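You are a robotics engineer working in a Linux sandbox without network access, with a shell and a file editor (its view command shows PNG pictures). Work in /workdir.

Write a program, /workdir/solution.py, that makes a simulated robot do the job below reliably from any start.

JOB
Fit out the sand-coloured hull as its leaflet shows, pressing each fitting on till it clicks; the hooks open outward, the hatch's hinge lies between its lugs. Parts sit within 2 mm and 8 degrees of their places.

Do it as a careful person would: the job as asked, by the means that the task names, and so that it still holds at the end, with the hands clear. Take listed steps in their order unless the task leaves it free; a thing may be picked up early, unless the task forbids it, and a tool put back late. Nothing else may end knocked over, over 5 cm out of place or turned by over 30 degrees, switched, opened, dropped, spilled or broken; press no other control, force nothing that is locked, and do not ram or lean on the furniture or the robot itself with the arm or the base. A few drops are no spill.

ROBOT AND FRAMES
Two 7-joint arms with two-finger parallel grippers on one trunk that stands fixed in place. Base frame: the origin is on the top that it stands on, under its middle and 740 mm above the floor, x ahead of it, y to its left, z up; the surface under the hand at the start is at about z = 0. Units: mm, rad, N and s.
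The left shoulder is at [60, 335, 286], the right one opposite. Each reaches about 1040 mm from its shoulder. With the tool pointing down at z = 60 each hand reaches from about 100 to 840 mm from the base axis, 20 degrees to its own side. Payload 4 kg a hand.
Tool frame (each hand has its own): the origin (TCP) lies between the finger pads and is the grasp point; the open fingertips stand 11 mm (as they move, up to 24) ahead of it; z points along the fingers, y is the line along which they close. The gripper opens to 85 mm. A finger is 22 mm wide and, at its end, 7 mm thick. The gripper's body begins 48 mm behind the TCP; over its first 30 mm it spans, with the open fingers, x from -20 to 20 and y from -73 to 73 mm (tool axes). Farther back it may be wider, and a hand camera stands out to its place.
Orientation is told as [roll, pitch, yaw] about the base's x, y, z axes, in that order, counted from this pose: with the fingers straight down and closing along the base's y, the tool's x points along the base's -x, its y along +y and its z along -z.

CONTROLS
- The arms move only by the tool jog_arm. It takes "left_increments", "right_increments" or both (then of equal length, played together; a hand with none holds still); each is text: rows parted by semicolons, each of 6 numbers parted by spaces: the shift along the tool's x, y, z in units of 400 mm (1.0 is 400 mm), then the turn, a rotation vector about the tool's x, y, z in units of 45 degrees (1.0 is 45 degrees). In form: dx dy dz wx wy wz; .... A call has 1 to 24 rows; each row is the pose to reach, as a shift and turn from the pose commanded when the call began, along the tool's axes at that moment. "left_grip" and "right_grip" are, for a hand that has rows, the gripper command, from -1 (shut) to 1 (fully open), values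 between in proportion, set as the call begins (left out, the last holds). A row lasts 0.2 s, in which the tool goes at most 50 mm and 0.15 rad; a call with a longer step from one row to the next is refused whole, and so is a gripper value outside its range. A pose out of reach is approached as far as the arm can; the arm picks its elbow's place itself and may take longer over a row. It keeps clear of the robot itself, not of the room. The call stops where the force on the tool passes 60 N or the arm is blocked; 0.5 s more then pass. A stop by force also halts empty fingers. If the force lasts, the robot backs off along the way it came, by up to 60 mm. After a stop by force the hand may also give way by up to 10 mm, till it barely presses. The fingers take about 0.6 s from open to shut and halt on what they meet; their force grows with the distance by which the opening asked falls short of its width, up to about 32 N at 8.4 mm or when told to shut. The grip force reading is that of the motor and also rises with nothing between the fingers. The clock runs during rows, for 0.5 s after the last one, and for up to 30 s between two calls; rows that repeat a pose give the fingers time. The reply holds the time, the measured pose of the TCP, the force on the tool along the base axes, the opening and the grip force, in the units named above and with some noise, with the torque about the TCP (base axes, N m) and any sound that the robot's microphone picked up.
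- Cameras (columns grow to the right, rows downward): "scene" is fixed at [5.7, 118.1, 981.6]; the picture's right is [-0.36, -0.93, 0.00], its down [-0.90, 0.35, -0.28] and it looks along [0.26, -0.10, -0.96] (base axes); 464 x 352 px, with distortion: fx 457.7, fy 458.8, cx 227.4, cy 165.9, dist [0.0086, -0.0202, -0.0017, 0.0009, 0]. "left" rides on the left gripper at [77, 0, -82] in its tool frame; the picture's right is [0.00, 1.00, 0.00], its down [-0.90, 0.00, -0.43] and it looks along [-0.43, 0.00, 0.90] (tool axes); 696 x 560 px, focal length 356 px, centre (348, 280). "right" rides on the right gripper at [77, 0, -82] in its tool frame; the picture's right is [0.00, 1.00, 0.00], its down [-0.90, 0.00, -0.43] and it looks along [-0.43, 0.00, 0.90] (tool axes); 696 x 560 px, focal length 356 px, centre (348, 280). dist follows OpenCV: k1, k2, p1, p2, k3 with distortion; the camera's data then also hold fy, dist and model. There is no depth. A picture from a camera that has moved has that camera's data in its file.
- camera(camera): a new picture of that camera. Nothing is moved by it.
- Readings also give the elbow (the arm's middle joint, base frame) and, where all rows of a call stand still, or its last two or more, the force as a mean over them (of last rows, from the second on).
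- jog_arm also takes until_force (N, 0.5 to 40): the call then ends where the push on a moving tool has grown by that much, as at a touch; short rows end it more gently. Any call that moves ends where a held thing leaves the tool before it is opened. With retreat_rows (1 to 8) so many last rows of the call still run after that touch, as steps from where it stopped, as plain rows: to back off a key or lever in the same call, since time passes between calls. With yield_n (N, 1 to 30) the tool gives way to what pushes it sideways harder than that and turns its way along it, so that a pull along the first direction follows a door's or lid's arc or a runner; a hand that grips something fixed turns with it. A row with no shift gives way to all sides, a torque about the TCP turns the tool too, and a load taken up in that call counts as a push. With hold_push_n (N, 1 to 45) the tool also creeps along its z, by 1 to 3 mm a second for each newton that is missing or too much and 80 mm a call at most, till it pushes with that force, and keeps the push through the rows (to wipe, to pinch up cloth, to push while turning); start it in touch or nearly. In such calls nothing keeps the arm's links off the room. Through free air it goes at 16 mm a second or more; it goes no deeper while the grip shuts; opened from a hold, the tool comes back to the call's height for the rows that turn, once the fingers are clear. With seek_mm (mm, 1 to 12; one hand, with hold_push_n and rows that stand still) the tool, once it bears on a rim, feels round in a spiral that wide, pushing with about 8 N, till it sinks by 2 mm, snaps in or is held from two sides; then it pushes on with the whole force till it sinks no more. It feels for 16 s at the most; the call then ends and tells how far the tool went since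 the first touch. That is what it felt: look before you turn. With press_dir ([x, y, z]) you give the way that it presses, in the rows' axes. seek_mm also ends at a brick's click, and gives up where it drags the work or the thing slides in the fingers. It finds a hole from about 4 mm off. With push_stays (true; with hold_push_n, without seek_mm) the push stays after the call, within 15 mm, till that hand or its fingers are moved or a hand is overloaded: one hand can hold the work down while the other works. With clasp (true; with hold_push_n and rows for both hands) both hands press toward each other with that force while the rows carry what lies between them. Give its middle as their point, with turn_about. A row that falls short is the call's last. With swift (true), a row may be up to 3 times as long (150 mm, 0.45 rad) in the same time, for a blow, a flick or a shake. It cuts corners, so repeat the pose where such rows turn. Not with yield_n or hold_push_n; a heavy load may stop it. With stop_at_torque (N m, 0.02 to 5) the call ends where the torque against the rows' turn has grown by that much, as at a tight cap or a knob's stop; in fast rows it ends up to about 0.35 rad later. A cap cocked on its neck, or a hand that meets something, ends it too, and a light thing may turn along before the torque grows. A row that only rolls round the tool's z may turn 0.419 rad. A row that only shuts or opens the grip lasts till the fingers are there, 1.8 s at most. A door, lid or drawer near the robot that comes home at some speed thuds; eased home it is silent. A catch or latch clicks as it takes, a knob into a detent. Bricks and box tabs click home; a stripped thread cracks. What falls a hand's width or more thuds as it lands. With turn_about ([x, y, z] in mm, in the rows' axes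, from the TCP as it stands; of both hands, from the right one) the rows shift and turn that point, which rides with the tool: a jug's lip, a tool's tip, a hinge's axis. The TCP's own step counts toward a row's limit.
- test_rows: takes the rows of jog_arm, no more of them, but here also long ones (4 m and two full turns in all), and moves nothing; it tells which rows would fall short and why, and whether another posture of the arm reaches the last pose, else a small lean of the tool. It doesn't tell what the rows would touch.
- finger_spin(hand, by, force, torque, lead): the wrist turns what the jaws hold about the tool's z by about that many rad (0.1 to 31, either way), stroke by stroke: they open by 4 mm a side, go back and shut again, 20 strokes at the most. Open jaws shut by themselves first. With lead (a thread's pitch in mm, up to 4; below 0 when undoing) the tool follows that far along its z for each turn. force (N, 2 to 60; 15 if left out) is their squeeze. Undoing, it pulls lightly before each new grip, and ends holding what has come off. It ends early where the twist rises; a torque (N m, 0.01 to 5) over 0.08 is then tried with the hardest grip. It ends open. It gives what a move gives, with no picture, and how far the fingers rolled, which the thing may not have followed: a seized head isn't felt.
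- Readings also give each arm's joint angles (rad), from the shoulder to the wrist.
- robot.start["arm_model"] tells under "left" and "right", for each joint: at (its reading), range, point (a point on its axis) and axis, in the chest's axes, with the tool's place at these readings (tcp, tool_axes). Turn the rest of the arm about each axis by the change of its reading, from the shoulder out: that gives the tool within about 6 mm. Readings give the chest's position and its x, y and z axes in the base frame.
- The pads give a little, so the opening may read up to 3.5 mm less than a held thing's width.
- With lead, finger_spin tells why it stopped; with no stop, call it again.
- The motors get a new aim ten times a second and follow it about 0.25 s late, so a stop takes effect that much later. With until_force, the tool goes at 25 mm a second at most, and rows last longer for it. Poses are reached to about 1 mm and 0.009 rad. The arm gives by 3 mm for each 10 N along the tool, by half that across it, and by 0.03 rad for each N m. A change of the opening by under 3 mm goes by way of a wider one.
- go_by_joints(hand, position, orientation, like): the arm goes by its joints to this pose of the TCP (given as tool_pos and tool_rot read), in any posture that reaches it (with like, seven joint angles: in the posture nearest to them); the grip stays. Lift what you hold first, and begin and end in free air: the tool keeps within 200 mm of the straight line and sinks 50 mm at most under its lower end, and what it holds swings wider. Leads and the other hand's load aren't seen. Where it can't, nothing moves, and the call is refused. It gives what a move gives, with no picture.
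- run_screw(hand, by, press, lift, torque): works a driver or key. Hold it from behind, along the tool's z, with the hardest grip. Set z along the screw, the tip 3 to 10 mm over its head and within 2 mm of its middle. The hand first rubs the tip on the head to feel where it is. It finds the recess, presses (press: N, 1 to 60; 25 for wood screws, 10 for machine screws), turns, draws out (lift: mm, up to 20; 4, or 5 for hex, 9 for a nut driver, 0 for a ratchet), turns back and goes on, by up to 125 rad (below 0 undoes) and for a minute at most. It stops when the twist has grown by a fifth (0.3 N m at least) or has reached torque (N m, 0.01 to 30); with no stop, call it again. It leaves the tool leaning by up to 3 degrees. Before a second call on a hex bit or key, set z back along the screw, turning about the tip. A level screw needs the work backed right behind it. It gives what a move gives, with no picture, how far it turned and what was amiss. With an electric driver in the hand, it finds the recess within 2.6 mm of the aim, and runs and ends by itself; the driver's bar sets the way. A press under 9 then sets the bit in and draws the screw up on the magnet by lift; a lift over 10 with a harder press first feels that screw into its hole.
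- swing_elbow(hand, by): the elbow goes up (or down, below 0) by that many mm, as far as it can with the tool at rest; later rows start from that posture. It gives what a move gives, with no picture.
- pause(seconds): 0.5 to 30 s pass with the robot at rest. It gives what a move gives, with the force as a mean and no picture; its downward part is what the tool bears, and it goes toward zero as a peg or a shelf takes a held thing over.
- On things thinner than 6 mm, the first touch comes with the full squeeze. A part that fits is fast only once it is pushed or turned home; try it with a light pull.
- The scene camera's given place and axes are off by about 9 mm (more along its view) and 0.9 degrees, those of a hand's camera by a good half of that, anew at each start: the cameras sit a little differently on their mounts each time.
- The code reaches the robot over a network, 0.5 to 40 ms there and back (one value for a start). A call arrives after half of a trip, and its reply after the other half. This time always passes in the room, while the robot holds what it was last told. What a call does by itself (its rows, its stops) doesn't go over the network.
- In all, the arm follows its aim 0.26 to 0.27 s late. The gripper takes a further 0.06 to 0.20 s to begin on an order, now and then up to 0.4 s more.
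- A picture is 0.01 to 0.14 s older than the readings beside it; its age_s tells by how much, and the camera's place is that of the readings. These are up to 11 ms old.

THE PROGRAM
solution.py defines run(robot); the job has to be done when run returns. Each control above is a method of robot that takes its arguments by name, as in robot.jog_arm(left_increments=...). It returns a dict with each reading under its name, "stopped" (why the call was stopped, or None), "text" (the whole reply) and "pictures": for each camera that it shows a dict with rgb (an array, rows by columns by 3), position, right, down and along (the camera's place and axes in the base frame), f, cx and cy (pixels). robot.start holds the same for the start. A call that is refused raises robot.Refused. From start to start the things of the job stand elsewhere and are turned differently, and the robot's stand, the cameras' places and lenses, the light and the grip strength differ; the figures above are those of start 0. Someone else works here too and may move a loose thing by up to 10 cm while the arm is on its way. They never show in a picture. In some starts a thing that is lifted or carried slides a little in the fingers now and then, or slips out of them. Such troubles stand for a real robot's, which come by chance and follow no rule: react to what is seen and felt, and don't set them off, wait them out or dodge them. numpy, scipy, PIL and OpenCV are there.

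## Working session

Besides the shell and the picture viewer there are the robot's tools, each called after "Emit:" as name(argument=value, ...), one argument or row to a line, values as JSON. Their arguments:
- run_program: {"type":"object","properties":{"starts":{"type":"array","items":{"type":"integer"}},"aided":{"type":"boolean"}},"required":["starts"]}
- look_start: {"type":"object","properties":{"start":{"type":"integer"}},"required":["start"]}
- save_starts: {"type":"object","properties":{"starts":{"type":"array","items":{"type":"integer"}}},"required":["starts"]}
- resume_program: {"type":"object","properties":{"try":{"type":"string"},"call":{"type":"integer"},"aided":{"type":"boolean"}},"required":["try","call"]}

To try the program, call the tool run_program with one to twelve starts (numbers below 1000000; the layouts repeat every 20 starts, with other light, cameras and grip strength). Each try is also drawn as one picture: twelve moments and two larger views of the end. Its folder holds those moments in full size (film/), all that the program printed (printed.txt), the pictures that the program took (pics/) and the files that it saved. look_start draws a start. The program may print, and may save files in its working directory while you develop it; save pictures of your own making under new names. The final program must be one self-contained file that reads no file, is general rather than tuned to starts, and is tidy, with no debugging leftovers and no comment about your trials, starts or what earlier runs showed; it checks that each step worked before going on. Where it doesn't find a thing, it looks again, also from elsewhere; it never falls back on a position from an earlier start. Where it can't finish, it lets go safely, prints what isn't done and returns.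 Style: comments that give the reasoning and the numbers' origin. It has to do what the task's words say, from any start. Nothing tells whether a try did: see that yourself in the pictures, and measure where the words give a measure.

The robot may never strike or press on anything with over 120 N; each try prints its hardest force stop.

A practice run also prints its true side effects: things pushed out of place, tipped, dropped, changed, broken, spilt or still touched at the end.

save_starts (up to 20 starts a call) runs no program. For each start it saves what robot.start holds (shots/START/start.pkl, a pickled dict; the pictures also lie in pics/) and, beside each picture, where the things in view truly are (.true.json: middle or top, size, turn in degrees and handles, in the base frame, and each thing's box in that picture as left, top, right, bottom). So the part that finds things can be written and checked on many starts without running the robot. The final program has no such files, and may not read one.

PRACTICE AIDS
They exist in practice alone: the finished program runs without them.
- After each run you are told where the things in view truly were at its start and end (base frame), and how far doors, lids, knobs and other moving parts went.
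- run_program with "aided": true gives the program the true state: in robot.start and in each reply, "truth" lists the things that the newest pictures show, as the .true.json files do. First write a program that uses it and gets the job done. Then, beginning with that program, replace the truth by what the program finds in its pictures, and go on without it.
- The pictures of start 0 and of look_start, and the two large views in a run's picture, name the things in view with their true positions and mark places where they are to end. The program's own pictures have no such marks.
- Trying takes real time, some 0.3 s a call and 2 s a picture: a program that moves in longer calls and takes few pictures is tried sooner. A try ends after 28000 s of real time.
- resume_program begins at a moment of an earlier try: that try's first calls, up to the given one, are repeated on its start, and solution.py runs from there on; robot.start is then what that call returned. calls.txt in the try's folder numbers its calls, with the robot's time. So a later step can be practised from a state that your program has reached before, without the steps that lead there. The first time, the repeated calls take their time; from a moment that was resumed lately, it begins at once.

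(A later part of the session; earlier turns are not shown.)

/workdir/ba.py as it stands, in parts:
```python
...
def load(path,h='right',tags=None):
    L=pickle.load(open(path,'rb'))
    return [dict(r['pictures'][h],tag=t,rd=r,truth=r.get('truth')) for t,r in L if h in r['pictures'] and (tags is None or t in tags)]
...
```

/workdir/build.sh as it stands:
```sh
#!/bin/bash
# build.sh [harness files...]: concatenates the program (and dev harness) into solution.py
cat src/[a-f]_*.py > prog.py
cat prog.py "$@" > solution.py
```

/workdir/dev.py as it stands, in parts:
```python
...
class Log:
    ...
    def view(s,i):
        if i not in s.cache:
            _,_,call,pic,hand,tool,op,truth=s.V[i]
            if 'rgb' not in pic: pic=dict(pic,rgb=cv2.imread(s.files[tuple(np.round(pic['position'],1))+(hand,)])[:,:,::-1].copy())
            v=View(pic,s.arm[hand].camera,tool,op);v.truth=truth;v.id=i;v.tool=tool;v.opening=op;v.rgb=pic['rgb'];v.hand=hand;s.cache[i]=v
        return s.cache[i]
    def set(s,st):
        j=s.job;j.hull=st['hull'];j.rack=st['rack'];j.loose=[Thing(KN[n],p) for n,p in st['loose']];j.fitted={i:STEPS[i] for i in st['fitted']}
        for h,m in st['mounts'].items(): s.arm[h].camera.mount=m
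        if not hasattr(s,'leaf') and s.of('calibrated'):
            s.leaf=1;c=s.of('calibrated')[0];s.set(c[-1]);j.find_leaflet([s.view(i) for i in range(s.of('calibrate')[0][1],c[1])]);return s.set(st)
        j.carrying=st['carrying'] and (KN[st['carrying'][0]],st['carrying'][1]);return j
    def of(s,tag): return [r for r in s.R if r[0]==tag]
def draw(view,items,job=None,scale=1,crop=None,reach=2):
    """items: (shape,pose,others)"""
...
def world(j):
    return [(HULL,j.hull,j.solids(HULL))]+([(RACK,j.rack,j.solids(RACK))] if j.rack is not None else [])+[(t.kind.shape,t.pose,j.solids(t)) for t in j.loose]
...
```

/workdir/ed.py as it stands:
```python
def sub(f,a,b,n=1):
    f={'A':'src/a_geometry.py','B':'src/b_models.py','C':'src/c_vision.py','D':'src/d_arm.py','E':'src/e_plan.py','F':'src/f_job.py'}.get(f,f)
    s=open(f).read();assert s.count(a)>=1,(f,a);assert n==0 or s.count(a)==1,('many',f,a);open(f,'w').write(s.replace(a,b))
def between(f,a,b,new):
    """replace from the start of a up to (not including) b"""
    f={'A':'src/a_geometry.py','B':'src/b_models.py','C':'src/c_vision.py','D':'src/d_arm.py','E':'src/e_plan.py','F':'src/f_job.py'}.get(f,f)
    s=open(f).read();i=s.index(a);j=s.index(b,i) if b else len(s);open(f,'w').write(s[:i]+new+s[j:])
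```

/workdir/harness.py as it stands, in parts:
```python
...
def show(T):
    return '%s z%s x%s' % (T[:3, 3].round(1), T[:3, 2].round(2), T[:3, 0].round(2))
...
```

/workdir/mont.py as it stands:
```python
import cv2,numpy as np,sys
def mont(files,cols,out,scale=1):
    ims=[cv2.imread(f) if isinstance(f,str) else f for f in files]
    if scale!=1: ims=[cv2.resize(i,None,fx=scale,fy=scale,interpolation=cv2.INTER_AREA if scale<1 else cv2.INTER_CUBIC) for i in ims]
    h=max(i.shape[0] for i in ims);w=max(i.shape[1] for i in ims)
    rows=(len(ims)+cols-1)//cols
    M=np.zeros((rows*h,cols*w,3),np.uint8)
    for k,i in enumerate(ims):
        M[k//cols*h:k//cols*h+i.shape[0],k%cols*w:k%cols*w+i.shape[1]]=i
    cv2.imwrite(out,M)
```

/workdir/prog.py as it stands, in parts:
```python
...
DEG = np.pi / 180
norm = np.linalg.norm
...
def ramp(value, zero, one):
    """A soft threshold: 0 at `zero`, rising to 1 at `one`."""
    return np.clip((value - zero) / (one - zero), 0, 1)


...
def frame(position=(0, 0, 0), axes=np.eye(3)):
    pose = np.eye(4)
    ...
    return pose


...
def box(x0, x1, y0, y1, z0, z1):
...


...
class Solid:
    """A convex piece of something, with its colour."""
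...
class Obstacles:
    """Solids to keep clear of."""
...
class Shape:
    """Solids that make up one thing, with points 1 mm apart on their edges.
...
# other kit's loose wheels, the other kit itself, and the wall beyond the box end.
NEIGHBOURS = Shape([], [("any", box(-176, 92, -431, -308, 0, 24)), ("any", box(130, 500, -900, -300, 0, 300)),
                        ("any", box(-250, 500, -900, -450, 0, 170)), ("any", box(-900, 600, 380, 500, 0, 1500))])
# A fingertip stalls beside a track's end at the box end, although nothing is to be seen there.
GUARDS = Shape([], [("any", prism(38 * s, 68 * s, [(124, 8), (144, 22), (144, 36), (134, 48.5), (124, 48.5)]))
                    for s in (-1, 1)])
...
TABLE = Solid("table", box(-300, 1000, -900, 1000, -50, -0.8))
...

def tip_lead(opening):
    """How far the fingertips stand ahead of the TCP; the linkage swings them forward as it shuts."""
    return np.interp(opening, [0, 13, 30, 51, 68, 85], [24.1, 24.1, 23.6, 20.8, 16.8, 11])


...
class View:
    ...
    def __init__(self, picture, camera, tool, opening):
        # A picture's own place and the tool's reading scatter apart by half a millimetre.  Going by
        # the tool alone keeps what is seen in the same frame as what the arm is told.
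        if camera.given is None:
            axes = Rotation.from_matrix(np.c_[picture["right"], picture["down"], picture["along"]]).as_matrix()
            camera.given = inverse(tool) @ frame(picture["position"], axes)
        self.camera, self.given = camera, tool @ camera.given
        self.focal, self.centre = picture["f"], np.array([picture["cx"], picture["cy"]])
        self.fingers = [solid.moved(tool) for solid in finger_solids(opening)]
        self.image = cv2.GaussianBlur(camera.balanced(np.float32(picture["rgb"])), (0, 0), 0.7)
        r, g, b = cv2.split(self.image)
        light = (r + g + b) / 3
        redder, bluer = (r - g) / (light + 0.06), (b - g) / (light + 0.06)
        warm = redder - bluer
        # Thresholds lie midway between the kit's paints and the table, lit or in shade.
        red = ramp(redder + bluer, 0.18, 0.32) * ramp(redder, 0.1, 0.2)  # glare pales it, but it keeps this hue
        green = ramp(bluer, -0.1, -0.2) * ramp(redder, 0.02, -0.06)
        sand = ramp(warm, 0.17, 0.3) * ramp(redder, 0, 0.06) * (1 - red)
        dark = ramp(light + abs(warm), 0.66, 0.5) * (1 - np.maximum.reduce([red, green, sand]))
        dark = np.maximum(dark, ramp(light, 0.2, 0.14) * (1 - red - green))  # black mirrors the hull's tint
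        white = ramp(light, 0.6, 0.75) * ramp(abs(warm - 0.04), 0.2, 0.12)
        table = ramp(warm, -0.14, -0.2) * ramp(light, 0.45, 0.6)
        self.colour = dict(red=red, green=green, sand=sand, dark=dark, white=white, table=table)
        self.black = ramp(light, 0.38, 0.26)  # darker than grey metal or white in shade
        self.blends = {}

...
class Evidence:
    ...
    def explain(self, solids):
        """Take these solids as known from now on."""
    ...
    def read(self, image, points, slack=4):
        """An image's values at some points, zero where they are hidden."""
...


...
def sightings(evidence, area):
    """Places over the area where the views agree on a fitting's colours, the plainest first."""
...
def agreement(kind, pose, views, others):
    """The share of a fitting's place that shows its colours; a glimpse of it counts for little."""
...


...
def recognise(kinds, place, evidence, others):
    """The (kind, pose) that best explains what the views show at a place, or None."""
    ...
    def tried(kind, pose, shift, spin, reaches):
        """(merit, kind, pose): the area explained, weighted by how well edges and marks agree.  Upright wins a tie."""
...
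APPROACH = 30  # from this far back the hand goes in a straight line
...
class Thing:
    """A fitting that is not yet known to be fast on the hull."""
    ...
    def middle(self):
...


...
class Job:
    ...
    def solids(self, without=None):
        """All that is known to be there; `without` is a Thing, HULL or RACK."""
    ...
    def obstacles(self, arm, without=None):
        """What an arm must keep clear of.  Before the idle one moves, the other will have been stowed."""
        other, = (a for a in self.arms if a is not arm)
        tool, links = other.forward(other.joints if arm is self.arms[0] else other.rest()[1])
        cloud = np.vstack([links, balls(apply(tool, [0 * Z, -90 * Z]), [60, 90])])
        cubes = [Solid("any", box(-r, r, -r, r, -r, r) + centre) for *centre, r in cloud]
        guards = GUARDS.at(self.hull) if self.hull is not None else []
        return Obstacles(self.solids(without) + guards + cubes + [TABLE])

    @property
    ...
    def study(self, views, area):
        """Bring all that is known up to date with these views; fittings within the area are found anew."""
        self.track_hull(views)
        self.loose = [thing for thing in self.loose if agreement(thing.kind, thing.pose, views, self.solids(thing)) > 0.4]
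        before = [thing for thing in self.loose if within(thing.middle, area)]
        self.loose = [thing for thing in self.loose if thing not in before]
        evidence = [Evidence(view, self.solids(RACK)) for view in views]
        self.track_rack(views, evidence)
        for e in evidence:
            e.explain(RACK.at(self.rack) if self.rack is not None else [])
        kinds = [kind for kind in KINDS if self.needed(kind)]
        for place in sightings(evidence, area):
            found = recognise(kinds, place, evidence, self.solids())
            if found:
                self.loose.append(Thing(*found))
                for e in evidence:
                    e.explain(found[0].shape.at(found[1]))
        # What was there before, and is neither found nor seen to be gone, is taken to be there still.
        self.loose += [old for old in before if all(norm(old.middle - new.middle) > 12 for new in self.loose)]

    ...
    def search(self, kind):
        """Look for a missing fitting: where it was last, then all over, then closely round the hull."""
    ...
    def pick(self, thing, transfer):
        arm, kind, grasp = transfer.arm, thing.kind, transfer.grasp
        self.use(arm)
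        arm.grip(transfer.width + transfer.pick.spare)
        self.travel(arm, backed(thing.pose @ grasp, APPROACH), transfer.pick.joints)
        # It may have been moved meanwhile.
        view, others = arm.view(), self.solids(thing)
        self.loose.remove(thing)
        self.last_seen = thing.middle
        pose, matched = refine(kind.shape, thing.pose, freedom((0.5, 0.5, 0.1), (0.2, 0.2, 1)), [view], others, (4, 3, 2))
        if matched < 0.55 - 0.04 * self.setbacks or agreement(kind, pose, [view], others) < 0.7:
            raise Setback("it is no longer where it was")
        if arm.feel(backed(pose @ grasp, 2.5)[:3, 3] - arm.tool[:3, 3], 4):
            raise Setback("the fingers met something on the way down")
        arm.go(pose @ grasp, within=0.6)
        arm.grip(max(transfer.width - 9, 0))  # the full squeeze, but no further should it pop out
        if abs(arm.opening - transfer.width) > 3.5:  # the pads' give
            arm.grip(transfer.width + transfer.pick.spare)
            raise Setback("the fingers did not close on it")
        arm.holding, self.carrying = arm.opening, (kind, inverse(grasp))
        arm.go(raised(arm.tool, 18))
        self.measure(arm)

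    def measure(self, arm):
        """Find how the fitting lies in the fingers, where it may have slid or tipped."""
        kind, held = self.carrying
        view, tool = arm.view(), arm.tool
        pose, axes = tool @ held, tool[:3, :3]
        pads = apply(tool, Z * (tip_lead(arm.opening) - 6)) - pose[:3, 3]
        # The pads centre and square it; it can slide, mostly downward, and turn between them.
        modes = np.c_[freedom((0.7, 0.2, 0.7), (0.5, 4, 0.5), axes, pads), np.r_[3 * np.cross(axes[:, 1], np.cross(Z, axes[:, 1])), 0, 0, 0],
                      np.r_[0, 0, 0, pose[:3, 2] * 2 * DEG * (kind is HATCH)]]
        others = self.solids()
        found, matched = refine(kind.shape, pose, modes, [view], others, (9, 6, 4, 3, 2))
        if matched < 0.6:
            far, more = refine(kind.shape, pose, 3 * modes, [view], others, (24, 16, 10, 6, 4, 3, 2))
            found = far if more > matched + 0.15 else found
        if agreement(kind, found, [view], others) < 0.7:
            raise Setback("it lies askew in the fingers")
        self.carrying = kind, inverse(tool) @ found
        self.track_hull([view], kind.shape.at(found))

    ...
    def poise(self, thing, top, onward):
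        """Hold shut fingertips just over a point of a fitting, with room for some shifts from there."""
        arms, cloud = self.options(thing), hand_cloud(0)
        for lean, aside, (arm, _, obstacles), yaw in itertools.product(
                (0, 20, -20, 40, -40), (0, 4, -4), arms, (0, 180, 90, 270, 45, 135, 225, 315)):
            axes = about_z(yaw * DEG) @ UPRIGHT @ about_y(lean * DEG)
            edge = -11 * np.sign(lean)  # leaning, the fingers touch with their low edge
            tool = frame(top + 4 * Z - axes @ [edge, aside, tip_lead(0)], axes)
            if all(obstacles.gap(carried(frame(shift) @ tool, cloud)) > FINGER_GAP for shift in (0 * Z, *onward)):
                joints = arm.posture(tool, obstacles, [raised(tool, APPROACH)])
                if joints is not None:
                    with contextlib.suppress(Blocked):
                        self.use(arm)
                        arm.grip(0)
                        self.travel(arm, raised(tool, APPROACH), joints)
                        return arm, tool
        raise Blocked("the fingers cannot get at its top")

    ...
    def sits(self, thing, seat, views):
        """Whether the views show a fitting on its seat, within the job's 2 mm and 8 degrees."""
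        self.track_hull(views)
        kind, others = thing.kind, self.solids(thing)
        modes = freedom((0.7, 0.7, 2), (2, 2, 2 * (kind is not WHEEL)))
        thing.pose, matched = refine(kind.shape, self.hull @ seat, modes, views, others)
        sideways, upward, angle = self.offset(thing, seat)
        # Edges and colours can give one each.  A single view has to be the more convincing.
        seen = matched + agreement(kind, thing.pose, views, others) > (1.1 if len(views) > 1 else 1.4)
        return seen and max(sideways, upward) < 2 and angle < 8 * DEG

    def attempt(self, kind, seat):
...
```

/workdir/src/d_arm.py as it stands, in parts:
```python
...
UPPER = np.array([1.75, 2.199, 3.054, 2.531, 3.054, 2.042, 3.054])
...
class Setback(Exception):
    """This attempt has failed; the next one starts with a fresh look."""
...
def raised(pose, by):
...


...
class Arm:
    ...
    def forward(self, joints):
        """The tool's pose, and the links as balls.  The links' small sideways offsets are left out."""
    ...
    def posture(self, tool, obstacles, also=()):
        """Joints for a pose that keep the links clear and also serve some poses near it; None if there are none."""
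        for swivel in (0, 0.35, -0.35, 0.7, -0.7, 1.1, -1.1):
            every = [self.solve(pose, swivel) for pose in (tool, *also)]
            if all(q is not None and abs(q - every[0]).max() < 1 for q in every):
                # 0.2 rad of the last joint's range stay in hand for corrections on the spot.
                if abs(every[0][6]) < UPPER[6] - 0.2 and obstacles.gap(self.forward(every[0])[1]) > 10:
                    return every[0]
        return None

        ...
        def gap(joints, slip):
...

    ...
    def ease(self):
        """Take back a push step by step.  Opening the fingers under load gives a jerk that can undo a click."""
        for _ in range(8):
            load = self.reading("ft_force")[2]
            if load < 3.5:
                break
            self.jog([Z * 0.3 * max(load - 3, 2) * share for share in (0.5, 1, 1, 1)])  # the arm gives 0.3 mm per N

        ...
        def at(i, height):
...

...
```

```bash
cd /workdir && cat > st3.py <<'EOF'
import re,glob,numpy as np
P=[];M=[]
for d in sorted(glob.glob('runs/02[1-9]*')):
    try: T=open(d+'/trace.txt').read()
    except Exception: continue
    kind=None
    for l in T.split('\n'):
        m=re.search(r'== attempt (\w+ \w+)',l)
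        if m: kind=m[1]
        m=re.search(r'pickview (\d+) m (\S+) a (\S+)',l)
        if m: P.append((float(m[2])+float(m[3]),m[2],m[3],kind,d[5:],m[1]))
        m=re.search(r'measure (\d+) w \S+ m (\S+) a (\S+)(.*)',l)
        if m: M.append((float(m[2])+float(m[3]),m[2],m[3],kind,d[5:],m[1],m[4][:110]))
for L in (P,M):
    print(len(L),np.percentile([p[0] for p in L],[0,1,5,25,50]))
    for p in sorted(L)[:14]: print('%.2f'%p[0],*p[1:])
EOF
python3 st3.py; grep -h "XX" runs/02[4-8]*/trace.txt | sed 's/^\[[0-9]*\] //' | sort | uniq -c | sort -rn; cat p2.py; cat dev.py
```

```text
543 [1.14   1.4142 1.56   1.77   1.84  ]
1.14 0.56 0.58 mud flap 023_start13 9
1.29 0.54 0.75 stowage box 024_start8 122
1.38 0.57 0.81 tow hook 021_start3 181
1.39 0.54 0.85 armour plate 021_start12 27
1.40 0.55 0.85 tow hook 021_start3 206
1.41 0.59 0.82 tow hook 021_start3 186
1.42 0.59 0.83 tow hook 021_start3 196
1.42 0.69 0.73 armour plate 024_start17 36
1.43 0.48 0.95 mud flap 023_start13 12
1.44 0.50 0.94 spare wheel 021_start16 128
1.44 0.60 0.84 tow hook 021_start3 191
1.45 0.51 0.94 mud flap 024_start17 567
1.46 0.64 0.82 tow hook 021_start3 176
1.48 0.55 0.93 mud flap 024_start7 198
904 [0.98   1.2603 1.5    1.69   1.79  ]
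0.98 0.15 0.83 tow hook 021_start16 193  [-0.13  0.   -0.11 -0.    0.01  0.  ] err [-0.4  0.4 -0.9] yaw -159/150 tilt 90/90 hull [ 0.25 -0.03]
1.14 0.37 0.77 tow hook 021_start3 157  [-0.66 -0.1  -0.12  0.11 -1.16 -0.02] err [-0.1 -1.9  0.4] yaw -90/-90 tilt 1/6 hull [-0.21  0.19]
1.17 0.34 0.83 tow hook 021_start13 205  [-0.71  0.03 -0.07 -0.1  -0.72  0.01] err [ 0.1 -1.3  0.3] yaw -90/-89 tilt 1/6 hull [-0.32  0.12]
1.17 0.35 0.82 tow hook 021_start13 206  [ 0.08  0.08 -0.22 -0.05  0.37  0.07] err [-0.2 -1.8  0.6] yaw -90/-89 tilt 0/6 hull [0.03 0.12]
1.18 0.38 0.80 tow hook 021_start13 208  [ 0.36 -0.    0.2   0.01  0.29 -0.01] err [ 0.2 -1.2  0. ] yaw -90/-90 tilt 0/6 hull [ 0.13 -1.04]
1.19 0.39 0.80 mud flap 021_start2 304  [-0.04 -0.04  0.08  0.03  0.02  0.02] err [0.  0.3 0.9] yaw 90/90 tilt 0/1 hull [0.47 0.01]
1.19 0.48 0.71 tow hook 021_start3 214  [ 1.63 -0.   -0.41  0.    2.83  0.  ] err [-0.6 -1.3 -0.5] yaw -90/-90 tilt 3/3 hull [-0.06 -0.23]
1.20 0.47 0.73 tow hook 021_start2 105  [ 1.63  0.11 -0.69 -0.12  2.6   0.02] err [ 0.4 -0.4  0.9] yaw -90/-90 tilt 2/3 hull [ 0.02 -0.21]
1.24 0.41 0.83 tow hook 021_start13 207  [-0.31 -0.1   0.26  0.02 -0.49 -0.06] err [-0.1 -1.3  0.5] yaw -90/-89 tilt 0/6 hull [-0.12 -0.07]
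1.26 0.38 0.88 stowage box 021_start13 174  [ 0.44 -0.06  0.64  0.01  2.19  0.1 ] err [ 0.2  0.9 -1.7] yaw 90/-90 tilt 2/0 hull [-0.   -0.86]
1.27 0.54 0.73 tow hook 021_start3 156  [-3.29 -0.19  0.53  0.19 -5.91 -0.04] err [ 0.2 -1.4  0.7] yaw -90/-90 tilt 6/2 hull [ 0.38 -0.1 ]
1.28 0.47 0.81 mud flap 021_start2 303  [ 0.16 -0.02  0.32  0.02  0.7   0.01] err [-0.1  0.4  1.4] yaw 90/90 tilt 1/2 hull [-0.15  0.26]
1.29 0.38 0.91 spare wheel 021_start12 108  [-0.19  0.24  0.06 -0.22 -0.94 -0.07] err [0.6 0.2 0.9] yaw -85/-153 tilt 134/133 hull [ 0.25 -0.02]
1.33 0.33 1.00 mud flap 024_start17 607  [-0.63  0.12 -0.1  -0.1  -1.14 -0.04] err [ 0.1  1.  -1.1] yaw 90/90 tilt 1/6 hull [-0.75 -0.72]
     59 XX attempt Dropped forced
     18 XX attempt Setback it is no longer where it was
     17 XX attempt Dropped it slipped out of the fingers
     13 XX attempt Setback it is not to be found
     10 XX attempt Blocked it found no way there; nothing moved
      4 XX attempt Setback the left arm was stopped on its way
      2 XX attempt Setback the right arm was stopped on its way
      2 XX attempt Setback the fingers did not close on it
      2 XX attempt Blocked the fingers cannot get at its top
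      1 XX attempt Setback it lies askew in the fingers
      1 XX attempt Setback it has not clicked
      1 XX attempt Setback it does not go on
# p2.py RUN calls...: pick views with the fitting drawn as it was last studied
from dev import *
L=Log(sys.argv[1]);ims=[]
for c in map(int,sys.argv[2:]):
    i=max(i for i,r in L.V.items() if r[2]<=c);st=[r for r in L.of('studied') if max(r[1])<i][-1][2];j=L.set(st);v=L.view(i)
    t=min(j.loose,key=lambda t:norm(t.middle-apply(v.tool,50*Z)));o=j.solids(t)
    p,m=refine(t.kind.shape,t.pose,freedom((0.5,0.5,0.1),(0.2,0.2,1)),[v],o,(4,3,2));print(c,i,t.kind.name,m,agreement(t.kind,p,[v],o),t.pose[2,:3])
    ims.append(draw(v,[(t.kind.shape,p,o)],scale=2.5,crop=(t.middle,110)))
cv2.imwrite('v/a.png',np.vstack([np.hstack(ims[k:k+3]+[ims[0]*0]*(3-len(ims[k:k+3]))) for k in range(0,len(ims),3)]))
import pickle,time,json,sys,glob
from prog import *
import prog
from mont import mont
np.set_printoptions(suppress=True,precision=2,linewidth=190)
KN={k.name:k for k in KINDS}
def records(run):
    f=open(run+'/views.pkl','rb');R=[]
    while True:
        try: R.append(pickle.load(f))
        except Exception: return R
class Fake:
    Refused=KeyError
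    def __init__(s,st): s.start=st
class Log:
    def __init__(s,run):
        s.dir=glob.glob(f'runs/{run}' if 'start' in run else f'runs/{run}*')[0];s.files={tuple(np.round(json.load(open(f))['position'],1))+(f[:-5].split('_')[-1],):f[:-5]+'.png' for f in glob.glob(s.dir+'/pics/*.json')}
        s.R=records(s.dir);s.V={r[1]:r for r in s.R if r[0]=='view'};s.cache={}
        s.job=Job(Fake(pickle.load(open('shots/0/start.pkl','rb'))));s.arm={a.hand:a for a in s.job.arms}
        for i in (0,1): s.view(i)
        for a in s.job.arms:
            t,q=a.rest();s.job.link.readings[a.hand+'_joint angles']=q;s.job.link.readings[a.hand+'_tool_pos']=t[:3,3]
    def view(s,i):
        if i not in s.cache:
            _,_,call,pic,hand,tool,op,truth=s.V[i]
            if 'rgb' not in pic: pic=dict(pic,rgb=cv2.imread(s.files[tuple(np.round(pic['position'],1))+(hand,)])[:,:,::-1].copy())
            v=View(pic,s.arm[hand].camera,tool,op);v.truth=truth;v.id=i;v.tool=tool;v.opening=op;v.rgb=pic['rgb'];v.hand=hand;s.cache[i]=v
        return s.cache[i]
    def set(s,st):
        j=s.job;j.hull=st['hull'];j.rack=st['rack'];j.loose=[Thing(KN[n],p) for n,p in st['loose']];j.fitted={i:STEPS[i] for i in st['fitted']}
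        for h,m in st['mounts'].items(): s.arm[h].camera.mount=m
        if not hasattr(s,'leaf') and s.of('calibrated'):
            s.leaf=1;c=s.of('calibrated')[0];s.set(c[-1]);j.find_leaflet([s.view(i) for i in range(s.of('calibrate')[0][1],c[1])]);return s.set(st)
        j.carrying=st['carrying'] and (KN[st['carrying'][0]],st['carrying'][1]);return j
    def of(s,tag): return [r for r in s.R if r[0]==tag]
def draw(view,items,job=None,scale=1,crop=None,reach=2):
    """items: (shape,pose,others)"""
    im=cv2.resize(view.rgb[:,:,::-1],None,fx=scale,fy=scale,interpolation=cv2.INTER_CUBIC)
    for shape,pose,others in items:
        P,u,n,c=outline(shape,pose,view,others)
        if not len(P): continue
        d=edge_offsets(view,u,n,c,reach)
        for p,e in zip((u+.5)*scale-.5,d): cv2.circle(im,tuple(np.int32(p*16)),8 if scale<2 else 14,(255,0,255) if np.isnan(e) else (0,255,0) if abs(e)<1 else (0,0,255),-1,shift=4)
    if crop is not None:
        c,r=crop;u=np.clip(view.project(np.array(c,float)),r,np.array([696,560])-r)*scale;r*=scale;x,y=np.int32(u)-int(r);im=im[max(y,0):y+int(2*r),max(x,0):x+int(2*r)].copy()
    cv2.putText(im,str(view.id),(4,16),0,.55,(0,255,255),1)
    return im
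def world(j):
    return [(HULL,j.hull,j.solids(HULL))]+([(RACK,j.rack,j.solids(RACK))] if j.rack is not None else [])+[(t.kind.shape,t.pose,j.solids(t)) for t in j.loose]
def classes(v):
    im=np.zeros((560,696,3),np.float32)
    for c,col in dict(red=(0,0,255),green=(0,200,0),sand=(0,200,255),dark=(200,0,200),white=(255,255,255),table=(160,100,0)).items(): im+=v.colour[c][...,None]*np.float32(col)
    return im.clip(0,255).astype(np.uint8)
def recal(L):
    """recalibrate both cameras from the log's calibration views, with the present code"""
    out={}
    for (_,a,s0),(_,b,s1) in zip(L.of('calibrate'),L.of('calibrated')):
        V=[L.view(i) for i in range(a,b)];cam=V[0].camera;cam.mount=s1['mounts'][V[0].hand]
        p,m=refine(HULL,s1['hull'],freedom((2,2,.5),(.1,.1,1)),V,[],(4,3,2,2),cam);out[V[0].hand]=cam.mount
    for r in L.R:
        if isinstance(r[-1],dict) and 'mounts' in r[-1]: r[-1]['mounts'].update(out)
    return out
```

```bash
cd /workdir && cp -r src src_bak_0310 && grep -n "no longer" runs/028_start112/trace.txt | head -12; cat > e1.py <<'EOF'
from ed import *
sub('C','''        green = ramp(bluer, -0.1, -0.2) * ramp(redder, 0.02, -0.06)
''','''        green = ramp(bluer - 0.05 * ramp(light, 0.35, 0.5), -0.1, -0.2) * ramp(redder, 0.02, -0.06)  # glare pales it too
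''')
# wall
sub('B','''NEIGHBOURS = Shape([], [("any", box(-176, 92, -431, -308, 0, 24)), ("any", box(130, 500, -900, -300, 0, 300)),
                        ("any", box(-250, 500, -900, -450, 0, 170)), ("any", box(-900, 600, 380, 500, 0, 1500))])
''','''WALL = 380
NEIGHBOURS = Shape([], [("any", box(-176, 92, -431, -308, 0, 24)), ("any", box(130, 500, -900, -300, 0, 300)),
                        ("any", box(-250, 500, -900, -450, 0, 170)), ("any", box(-900, 600, WALL, 500, 0, 1500))])
''')
EOF
python3 e1.py; cat bench.py | head -60
```

```text
58:[183] XX attempt Setback it is no longer where it was
72:[237] XX attempt Setback it is no longer where it was
85:[273] XX attempt Setback it is no longer where it was
98:[308] XX attempt Setback it is no longer where it was
120:[366] XX attempt Setback it is no longer where it was
133:[402] XX attempt Setback it is no longer where it was
146:[437] XX attempt Setback it is no longer where it was
159:[470] XX attempt Setback it is no longer where it was
172:[503] XX attempt Setback it is no longer where it was
196:[562] XX attempt Setback it is no longer where it was
# bench.py TAG [filter]: replays the logged close studies from a blank slate and scores them against the truth
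import os;os.environ['OMP_NUM_THREADS']=os.environ['OPENBLAS_NUM_THREADS']='1'
from dev import *
cv2.setNumThreads(1)
from multiprocessing import Pool
TRUE_MID = {'hatch cover': [-5, 0, 5.5]}
def truths(L,vs,area,st):
    T={};hull=st['hull']
    for i in vs:
        for t in L.V[i][7] or []:
            k=[k for k in KINDS if k.name in t['name'] and t['name'].startswith('large')]
            if k:
                c=np.array(t['centre'],float);key=next((q for q in T if q[0]==k[0].name and norm(np.array(q[1])-c)<4),(k[0].name,tuple(c)))
                T.setdefault(key,[t,0])[1]+=1
    out=[]
    for (n,c),(t,cnt) in T.items():
        if any(STEPS[i][0].name==n and norm(apply(hull@STEPS[i][1],STEPS[i][0].shape.middle)-c)<8 for i in st['fitted']): continue
        out.append((n,np.array(c),t,cnt))
    return out
def job(run):
    L=Log(run);res=[];seen={}
    for _,vs,area,st in L.of('study'):
        T=truths(L,vs,area,st)
        want=[x for x in T if within(x[1],area) and x[3]>=2]
        near=[x for x in want if (abs(apply(inverse(st['hull']),x[1])[:2])<[95,215]).all()]
        odd=[x for x in want if x[2]['tilt']>8]
        if len(vs)>3 and not near: continue
        key=tuple(sorted((x[0],*np.round(x[1]/4)) for x in (near or odd)))
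        seen[key]=seen.get(key,0)+1
        if seen[key]>(5 if near else 2 if odd else 6): continue
        if ONLY and (run,vs[0]) not in ONLY: continue
        j=L.set(st);j.loose=[t for t in j.loose if not within(t.middle,area) and any(n==t.kind.name and norm(c-t.middle)<6 for n,c,_,_ in T)];old=list(j.loose)
        t0=time.time();j.study([L.view(i) for i in vs],area);dt=time.time()-t0;L.cache.clear()
        new=[t for t in j.loose if t not in old]
        for n,c,tr,cnt in want:
            if not j.needed(KN[n]): continue
            m=[t for t in new if t.kind.name==n and norm(t.middle-c)<14];where='hull' if any(x[1] is c for x in near) else 'table'
            if not m: res.append((run,vs[0],len(vs),where,'MISS',n,c,tr['tilt'],dt));continue
            t=min(m,key=lambda t:norm(t.middle-c));e=norm(apply(t.pose,TRUE_MID.get(n,t.kind.shape.middle))-c);tl=np.arccos(t.pose[2,2].clip(-1,1))/DEG
            res.append((run,vs[0],len(vs),where,'ok' if e<2.6 and abs(tl-tr['tilt'])<9 else 'BAD',n,c,(tr['tilt'],round(tl),round(e,1)),dt))
        for t in new:
            if not any(n==t.kind.name and norm(c-t.middle)<14 for n,c,_,_ in T): res.append((run,vs[0],len(vs),'any','GHOST',t.kind.name,t.middle.round(),0,dt))
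    return res
ONLY=None
if len(sys.argv)>2: ONLY={(r[0],r[1]) for r in pickle.load(open(f'v/bench_{sys.argv[2]}.pkl','rb')) if r[4]!='ok'}
if __name__=='__main__':
    runs=sorted(r.split('/')[1] for r in glob.glob('runs/0[2-9]*/views.pkl')+glob.glob('runs/018*/views.pkl'))
    runs=[r for r in runs if any(v[0]=='view' and v[7] for v in records('runs/'+r))]
    with Pool(2,maxtasksperchild=1) as p: res=sum(p.map(job,runs,1),[])
    pickle.dump(res,open(f'v/bench_{sys.argv[1]}.pkl','wb'))
    import collections
    print(sorted(collections.Counter((r[2]>3,r[3],r[4]) for r in res).items()),'mean s %.1f'%np.mean([r[-1] for r in res if r[2]<4]))
    G=collections.defaultdict(list)
    for r in res:
        if r[4]!='ok': G[r[0][1:3]+'_'+r[0][9:],r[4],r[5][:9],str(np.round(r[6]/5)*5)].append((r[1],r[7]) if r[4]=='BAD' else r[1])
    for k,v in G.items(): print(*k,str(v)[:90])
```

```bash
cd /workdir && cat > e2.py <<'EOF'
from ed import *
sub('F','''        guards = GUARDS.at(self.hull) if self.hull is not None else []
        return Obstacles(self.solids(without) + guards + cubes + [TABLE])
''','''        guards = GUARDS.at(self.hull) + [elbow_guard(self.hull)] if self.hull is not None else []
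        return Obstacles(self.solids(without) + guards + cubes + [TABLE])
''')
sub('B','''def tip_lead(opening):''','''def elbow_guard(hull):
    """A bound before the wall, at elbow height: the robot may put an elbow 40 mm from where it was planned."""
    near = max(hull[1, 3] + WALL - 40, 405)  # the left arm still has to stand upright on its column
    return Solid("any", box(-900, 1200, near, near + 200, 400, 1500))


def tip_lead(opening):''')
sub('D','''                if abs(every[0][6]) < UPPER[6] - 0.2 and obstacles.gap(self.forward(every[0])[1]) > 10:
''','''                if abs(every[0][6]) < UPPER[6] - 0.2 and all(obstacles.gap(self.forward(q)[1]) > 10 for q in every):
''')
sub('F','''                joints = arm.posture(tool, obstacles, [raised(tool, APPROACH)])
                if joints is not None:
                    with''','''                joints = arm.posture(tool, obstacles, [raised(tool, APPROACH), frame(onward[-1]) @ tool])
                if joints is not None:
                    with''')
sub('F','''        if matched < 0.55 - 0.04 * self.setbacks or agreement(kind, pose, [view], others) < 0.7:
            raise Setback("it is no longer where it was")
''','''        # Half of its edges and most of its colours must show.  Glare can spoil either, so setbacks lower the bar.
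        slack = 0.04 * min(self.setbacks, 6)
        if matched < 0.5 - slack or matched + agreement(kind, pose, [view], others) < 1.3 - slack:
            raise Setback("it is no longer where it was")
''')
sub('F','''        if agreement(kind, found, [view], others) < 0.7:
''','''        if agreement(kind, found, [view], others) < min(0.7, 1.25 - matched):  # well-fitting edges make up for glare
''')
sub('F','''            found = far if more > matched + 0.15 else found
''','''            found, matched = (far, more) if more > matched + 0.15 else (found, matched)
''')
sub('F','''        return seen and max(sideways, upward) < 2 and angle < 8 * DEG
''','''        return seen and sideways < 2 and upward < 2.5 and angle < 8 * DEG  # from above, heights are the least sure
''')
sub('D','''        """Take back a push step by step.  Opening the fingers under load gives a jerk that can undo a click."""
''','''        """Take a push back to about 3 N.  Opening the fingers under a full load, or under none, can undo a click."""
''')
EOF
python3 e2.py && ./build.sh harness.py && python3 p2.py 028_start112 183 237 273 308 366 402
```

```text
183 48 hatch cover 0.7570621468926554 0.89824146 [ 0.  0. -1.]
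237 64 hatch cover 0.768361581920904 0.90178764 [ 0.  0. -1.]
273 74 hatch cover 0.751412429378531 0.86607105 [ 0.  0. -1.]
308 84 hatch cover 0.8301886792452831 0.85617024 [ 0.  0. -1.]
366 100 hatch cover 0.751412429378531 0.89583737 [ 0.  0. -1.]
402 110 hatch cover 0.7457627118644068 0.88034594 [ 0.  0. -1.]
```

```bash
cd /workdir && ls -t v/bench_* | head -3; time python3 bench.py g2 2>&1 | tail -40
```

```text
v/bench_b2.pkl
v/bench_b1.pkl
v/bench_base.pkl
[((False, 'any', 'GHOST'), 1), ((False, 'hull', 'BAD'), 1), ((False, 'hull', 'MISS'), 9), ((False, 'hull', 'ok'), 171), ((False, 'table', 'BAD'), 2), ((False, 'table', 'MISS'), 16), ((False, 'table', 'ok'), 569), ((True, 'hull', 'BAD'), 3), ((True, 'hull', 'MISS'), 5), ((True, 'hull', 'ok'), 8), ((True, 'table', 'ok'), 72)] mean s 1.8
21_12 BAD mud flap [465. 260.   5.] [(239, (73, 90, np.float64(8.0)))]
21_13 BAD spare whe [390.  40.  55.] [(94, (14, 59, np.float64(0.8)))]
21_16 MISS mud flap [175. 220.  25.] [138]
21_16 MISS mud flap [265. 220.  35.] [313, 325, 337, 349]
21_2 MISS tow hook [260. 160.  25.] [80]
21_2 BAD mud flap [465. 325.  20.] [(224, (0, 21, np.float64(2.9)))]
21_3 MISS mud flap [ 510. -125.    0.] [224, 265]
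23_13 MISS mud flap [460. 320.  25.] [10]
23_13 MISS mud flap [460. 360.  10.] [13]
24_17 MISS mud flap [290. 220.  25.] [471, 477]
24_17 MISS mud flap [285. 165.  20.] [471]
24_17 MISS mud flap [290. 140.  25.] [471, 477, 529, 536, 550, 553, 565]
24_17 MISS mud flap [285. 165.  15.] [477]
24_17 MISS stowage b [280. 190.  30.] [480]
24_17 BAD mud flap [265. 215.  25.] [(609, (15, 15, np.float64(3.0)))]
24_17 GHOST spare whe [430. 205.  35.] [647]
24_6 MISS mud flap [215. 255.  25.] [96]
24_7 MISS spare whe [ 365. -145.    5.] [80]
24_7 MISS stowage b [ 365. -180.   10.] [80]
24_7 MISS mud flap [455. 215.  35.] [259, 262, 266, 269, 272]
24_8 BAD armour pl [395.  40.  60.] [(21, (13, 3, np.float64(4.2)))]
24_9 BAD mud flap [280. 180.  25.] [(93, (0, 9, np.float64(1.6)))]
real	9m15.694s
user	17m56.067s
sys	0m8.977s
```

```bash
cd /workdir && python3 - <<'EOF'
import pickle
a=pickle.load(open('v/bench_b2.pkl','rb'));b=pickle.load(open('v/bench_g2.pkl','rb'))
A={(r[0],r[1],r[5],tuple(r[6].round())):r[4] for r in a}
for r in b:
    k=(r[0],r[1],r[5],tuple(r[6].round()))
    if k in A and A[k]!=r[4]: print(k,A[k],'->',r[4])
print(len(a),len(b),len({r[0] for r in a}),len({r[0] for r in b}))
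EOF
cp prog.py prog_new.py; sed -i 's/bluer - 0.05 \* ramp(light, 0.35, 0.5)/bluer/' prog.py; time python3 bench.py g1 g2 2>&1 | tail -30; cp prog_new.py prog.py
```

```text
395 857 15 34
[((False, 'any', 'GHOST'), 1), ((False, 'hull', 'MISS'), 9), ((False, 'hull', 'ok'), 4), ((False, 'table', 'BAD'), 2), ((False, 'table', 'MISS'), 16), ((False, 'table', 'ok'), 26), ((True, 'hull', 'BAD'), 3), ((True, 'hull', 'MISS'), 5), ((True, 'table', 'ok'), 15)] mean s 1.9
21_12 BAD mud flap [465. 260.   5.] [(239, (73, 90, np.float64(8.0)))]
21_13 BAD spare whe [390.  40.  55.] [(94, (14, 59, np.float64(0.9)))]
21_16 MISS mud flap [175. 220.  25.] [138]
21_16 MISS mud flap [265. 220.  35.] [313, 325, 337, 349]
21_2 MISS tow hook [260. 160.  25.] [80]
21_2 BAD mud flap [465. 325.  20.] [(224, (0, 21, np.float64(2.9)))]
21_3 MISS mud flap [ 510. -125.    0.] [224, 265]
23_13 MISS mud flap [460. 320.  25.] [10]
23_13 MISS mud flap [460. 360.  10.] [13]
24_17 MISS mud flap [290. 220.  25.] [471, 477]
24_17 MISS mud flap [285. 165.  20.] [471]
24_17 MISS mud flap [290. 140.  25.] [471, 477, 529, 536, 550, 553, 565]
24_17 MISS mud flap [285. 165.  15.] [477]
24_17 MISS stowage b [280. 190.  30.] [480]
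24_17 BAD mud flap [265. 215.  25.] [(609, (15, 15, np.float64(2.7)))]
24_17 GHOST spare whe [430. 205.  35.] [647]
24_6 MISS mud flap [215. 255.  25.] [96]
24_7 MISS spare whe [ 365. -145.    5.] [80]
24_7 MISS stowage b [ 365. -180.   10.] [80]
24_7 MISS mud flap [455. 215.  35.] [259, 262, 266, 269, 272]
24_9 BAD mud flap [280. 180.  25.] [(93, (0, 9, np.float64(1.6)))]
real	0m46.469s
user	1m25.083s
sys	0m4.438s
```

```bash
cd /workdir && (for m in 0 2; do python3 sim.py 5 $m $(seq 0 19) > v/sim_$m.txt 2>&1 & done; true); python3 - <<'EOF'
from dev import *
L=Log('024_start17')
ims=[]
for _,vs,area,st in L.of('study'):
    if vs[0] in (529,553):
        j=L.set(st);print(vs,np.round(area),[(t.kind.name,t.middle.round()) for t in j.loose],j.rack is not None and j.rack[:3,3])
        for i in vs:
            v=L.view(i);ims.append(draw(v,world(j)[1:],scale=2,crop=([290,140,25],130)))
cv2.imwrite('v/a.png',np.vstack([np.hstack(ims[k:k+3]+[ims[0]*0]*(3-len(ims[k:k+3]))) for k in range(0,len(ims),3)]))
EOF
grep -n "study \[\(529\|536\|550\|553\|565\)" -A4 runs/024_start17/trace.txt | cut -c1-190 | head -40
```

```text
[529, 530, 531] [[264. 312.]
 [121. 169.]] [('mud flap', array([288., 254.,  27.])), ('mud flap', array([288., 218.,  28.])), ('mud flap', array([288., 145.,  28.]))] [288.02 164.66   0.  ]
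[553, 554, 555] [[265. 445.]
 [124. 304.]] [('mud flap', array([288., 221.,  28.])), ('mud flap', array([288., 254.,  28.])), ('mud flap', array([286., 166.,  18.]))] [287.74 164.16   0.  ]
537:[1843] study [529, 530, 531] 2.1s hull [414.87  63.57   0.12] -0.00 rack [288.  163.5] n 4
538-[1843]     + mud flap [286.3 166.   17.9] err [ 0.3 -0.   0.9] yaw 9/-36 tilt 90/90
539-[1843] plan 3.8s right seat w 22.0 tip [-6.   0.  16.5] tilt 1/0 cam [-0. -1.  0.] spare 14 8 cost 0.03 0.10 q3 0.0 0.0
540-[1847] XX attempt Setback it is no longer where it was
541-[1858] study [533, 534, 535] 1.0s hull [414.94  63.89   0.12] -0.06 rack [288.  163.5] n 3
--
545:[1867] study [536, 537, 538] 3.3s hull [414.81  63.96   0.12] -0.01 rack [287.8 163.8] n 3
546-[1867]     + mud flap [286.2 166.   17.8] err [ 0.2 -0.   0.8] yaw 31/-36 tilt 89/90
547-[1867]     + mud flap [288.1 221.1  27.2] err [0.1 0.1 0.2] yaw 91/-89 tilt 11/12
548-[1867]     + mud flap [288.1 254.   27.2] err [0.1 0.  0.2] yaw 90/-90 tilt 1/0
549-[1891] study [539, 540, 541, 542, 543, 544, 545, 546] 10.3s hull [414.98  63.89   0.12] 0.01 rack [288.  163.8] n 3
--
553:[1909] study [550, 551, 552] 1.4s hull [414.69  63.96   0.12] -0.02 rack [287.7 164.2] n 3
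554:[1918] study [553, 554, 555] 2.1s hull [414.99  63.79   0.12] 0.05 rack [287.7 163.7] n 3
555-[1918]     + mud flap [287.  165.1  19.2] err [ 1.  -0.9  2.2] yaw 167/-36 tilt 88/90
556-[1918]     + mud flap [288.1 253.8  27.2] err [ 0.1 -0.2  0.2] yaw 90/-90 tilt 0/0
557-[1918]     + mud flap [288.  220.9  27.6] err [ 0.  -0.1  0.6] yaw 91/-89 tilt 11/12
558-[1927] study [556, 557, 558] 1.0s hull [414.99  63.83   0.12] -0.09 rack [287.7 163.7] n 3
--
561:[1954] study [565, 566, 567] 1.8s hull [415.13  63.51   0.12] 0.09 rack [288.  163.4] n 3
562-[1954]     + mud flap [286.2 165.7  17.8] err [ 0.2 -0.3  0.8] yaw 20/-36 tilt 89/90
563-[1954]    DRAG mud flap [286.2 165.7  17.8]
564-[1956]    pickview 567 m 0.51 a 0.94
565-[1958]    push 5 {} foot None F [-1.  -0.9  3.8]
```

View /workdir/v/a.png

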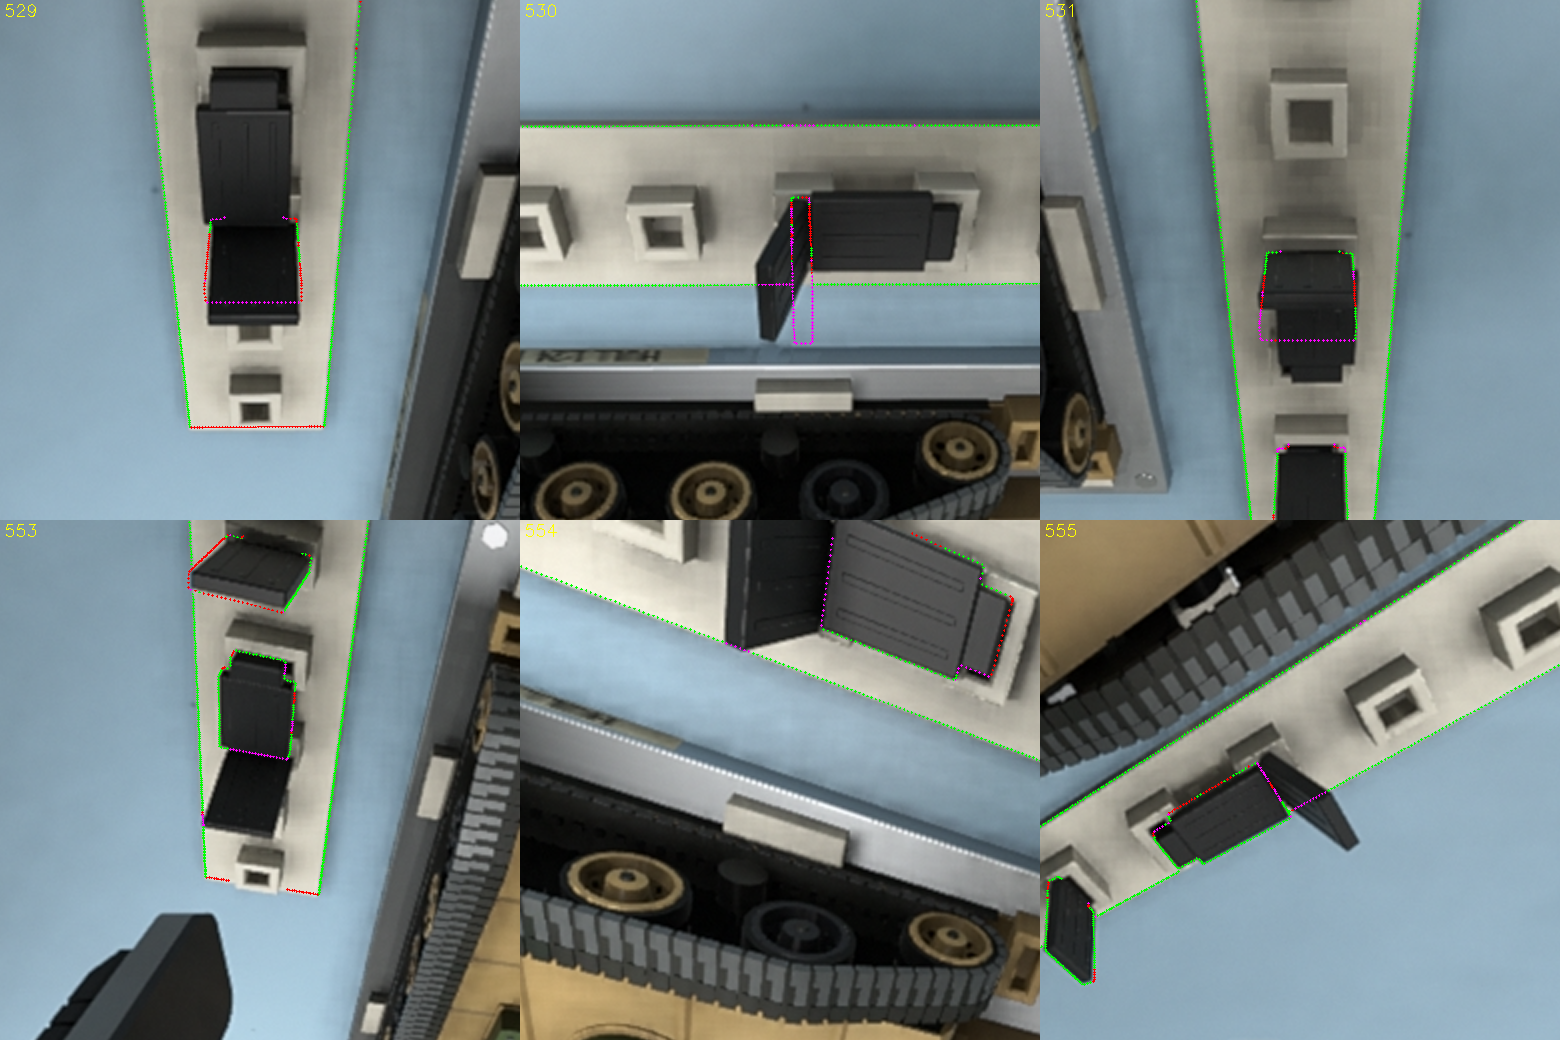

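```bash
cd /workdir && cat > e3.py <<'EOF'
from ed import *
sub('F','''        for place in sightings(evidence, area):
            found = recognise(kinds, place, evidence, self.solids())
            if found:
                self.loose.append(Thing(*found))
                for e in evidence:
                    e.explain(found[0].shape.at(found[1]))
''','''        tried = []
        for _ in range(2):  # two fittings that touch make one lump, and the second shows once the first is known
            for place in sightings(evidence, area):
                if all(norm(place - other) > 4 for other in tried):
                    tried.append(place)
                    if found := recognise(kinds, place, evidence, self.solids()):
                        self.loose.append(Thing(*found))
                        for e in evidence:
                            e.explain(found[0].shape.at(found[1]))
''')
EOF
python3 e3.py; sleep 240; cat v/sim_0.txt v/sim_2.txt
```

```text
0 10 42s 248 ['r', 'l'] 
1 10 35s 243 ['l'] 
2 10 32s 251 ['l'] 
3 10 22s 247 ['l'] 
4 10 22s 253 ['r', 'l'] 
5 10 31s 268 ['r', 'l'] 
6 10 27s 246 ['l'] 
7 10 24s 256 ['l'] 
0 10 44s 255 ['r', 'l'] [mud flap z1 at [506. -82.]]
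1 10 44s 370 ['l'] [mud flap z1 at [508. -51.]] | [mud flap z0 at [308.  16.]] | picks 3 | [mud flap z1 at [508. 237.]] | [mud flap z0 at [401. 337.]] | picks 4
2 10 73s 320 ['l', 'r'] [armour plate z0 at [245. -25.]] | [hatch cover z0 at [311. 133.]] | picks 3
3 10 53s 329 ['l'] [hatch cover z0 at [321.  10.]] | picks 3 | [stowage box z0 at [312. 207.]] | picks 3 | [mud flap z1 at [230. 103.]]
```

```bash
cd /workdir && for f in src/*.py; do awk -v f=$f 'length>120 {print f":"NR": "length": "$0}' $f; done; grep -n ' $' src/*.py; python3 -m pyflakes prog.py 2>&1 | head
```

```text
src/b_models.py:94: 122:              Shape([("green", turned(0, 0, (18, 0), (18, 9), (8, 11))), ("green", box(-27.7, -17, -4.7, 4.7, 0.2, 8.8))]),
src/b_models.py:101: 129:              [-Z, *(turn(Z * a * DEG) @ X for a in range(0, 360, 30)), Z], twins=12, flips=(X, 2), entry=10, marks=holes((0, 0)))
src/c_vision.py:8: 133:          "lit sand": ("sand",), "pin": ("dark",), "white": ("white",), "metal": ("white",), "table": (), "finger": ("dark", "green"),
src/c_vision.py:66: 121:         green = ramp(bluer - 0.05 * ramp(light, 0.35, 0.5), -0.1, -0.2) * ramp(redder, 0.02, -0.06)  # glare pales it too
src/c_vision.py:243: 125:         return np.float32(np.clip(sum(e.read(e.votes((colour,)) + e.view.likeness(cover), points) for e in evidence), -1, 1))
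src/d_arm.py:78: 122:         return frame(self.reading("tool_pos"), Rotation.from_euler("xyz", self.reading("tool_rot")).as_matrix() @ UPRIGHT)
src/d_arm.py:115: 125:         angles = [first, second, third, elbow, fifth, np.arctan2(rest[0, 2], rest[2, 2]), np.arctan2(rest[1, 0], rest[1, 1])]
src/d_arm.py:203: 122:         """Go through (tool, joints) stations.  The robot refuses wide swings, sooner with a load, so they go in parts."""
src/d_arm.py:223: 121:         ways = [[end]] + [[self.station(raised(tool, top - tool[2, 3]), joints) for tool, joints in (start, end)] + [end]
src/d_arm.py:266: 123:                 if a and b and self.clear([a, b], cloud, obstacles, 9, (tight and i == 0, tight and i == len(places) - 2)):
src/e_plan.py:47: 121:     return np.where((tilt < STEEPEST) & (lowest > FINGER_GAP + TABLE.high[2]), (tilt / (50 * DEG)) ** 2 + abs(y), np.inf)
src/e_plan.py:118: 122:     tools = [frame(pose[:3, 3] * [1, 1, 0] + 10 * Z - 22 * along, np.c_[np.cross(s * closing, along), s * closing, along])
src/e_plan.py:120: 124:     return any(obstacles.gap(carried(tool, PALM)) > 5 and arm.posture(tool, obstacles, [raised(tool, APPROACH)]) is not None
src/f_job.py:8: 130: VANTAGES = sorted(grid([1, 1.25, 1.55], [0, 25, -25, 50, -50, 90, -90, 135, -135, 180], [35, 22, 45], [0, 40, -40, 90, -90, 180]),
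src/f_job.py:67: 122:         """The part of the table where fittings may lie: from the robot to the leaflet, from the other kit to the wall."""
src/f_job.py:212: 122:         self.loose = [thing for thing in self.loose if agreement(thing.kind, thing.pose, views, self.solids(thing)) > 0.4]
src/f_job.py:294: 122:         """(arm, cost of using it, its obstacles) for each arm.  Changing arms takes time, but may get round a setback."""
src/f_job.py:295: 124:         return [(arm, 0.6 * (i != (self.setbacks % 3 == 2)), self.obstacles(arm, thing)) for i, arm in enumerate(self.arms)]
src/f_job.py:339: 122:         pose, matched = refine(kind.shape, thing.pose, freedom((0.5, 0.5, 0.1), (0.2, 0.2, 1)), [view], others, (4, 3, 2))
src/f_job.py:362: 141:         modes = np.c_[freedom((0.7, 0.2, 0.7), (0.5, 4, 0.5), axes, pads), np.r_[3 * np.cross(axes[:, 1], np.cross(Z, axes[:, 1])), 0, 0, 0],
src/f_job.py:505: 129:             transfer = plan(kind, thing.pose, goals, self.options(thing), lambda n: 0.15 * self.setbacks * self.random.random(n))
src/f_job.py:539: 126:                 stop = next(filter(None, (release(arm, goal, inverse(held), arm.opening, obstacles) for goal in goals)), None)
src/f_job.py:570: 121:         views = [view for y in (-130, 0, 130) for view in self.look_round(apply(self.hull, [0, y, 50]), 220, (120, 240))]
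src/c_vision.py:17:                     "green": [darkness, -6 * redness], 
python3.13: No module named pyflakes
```

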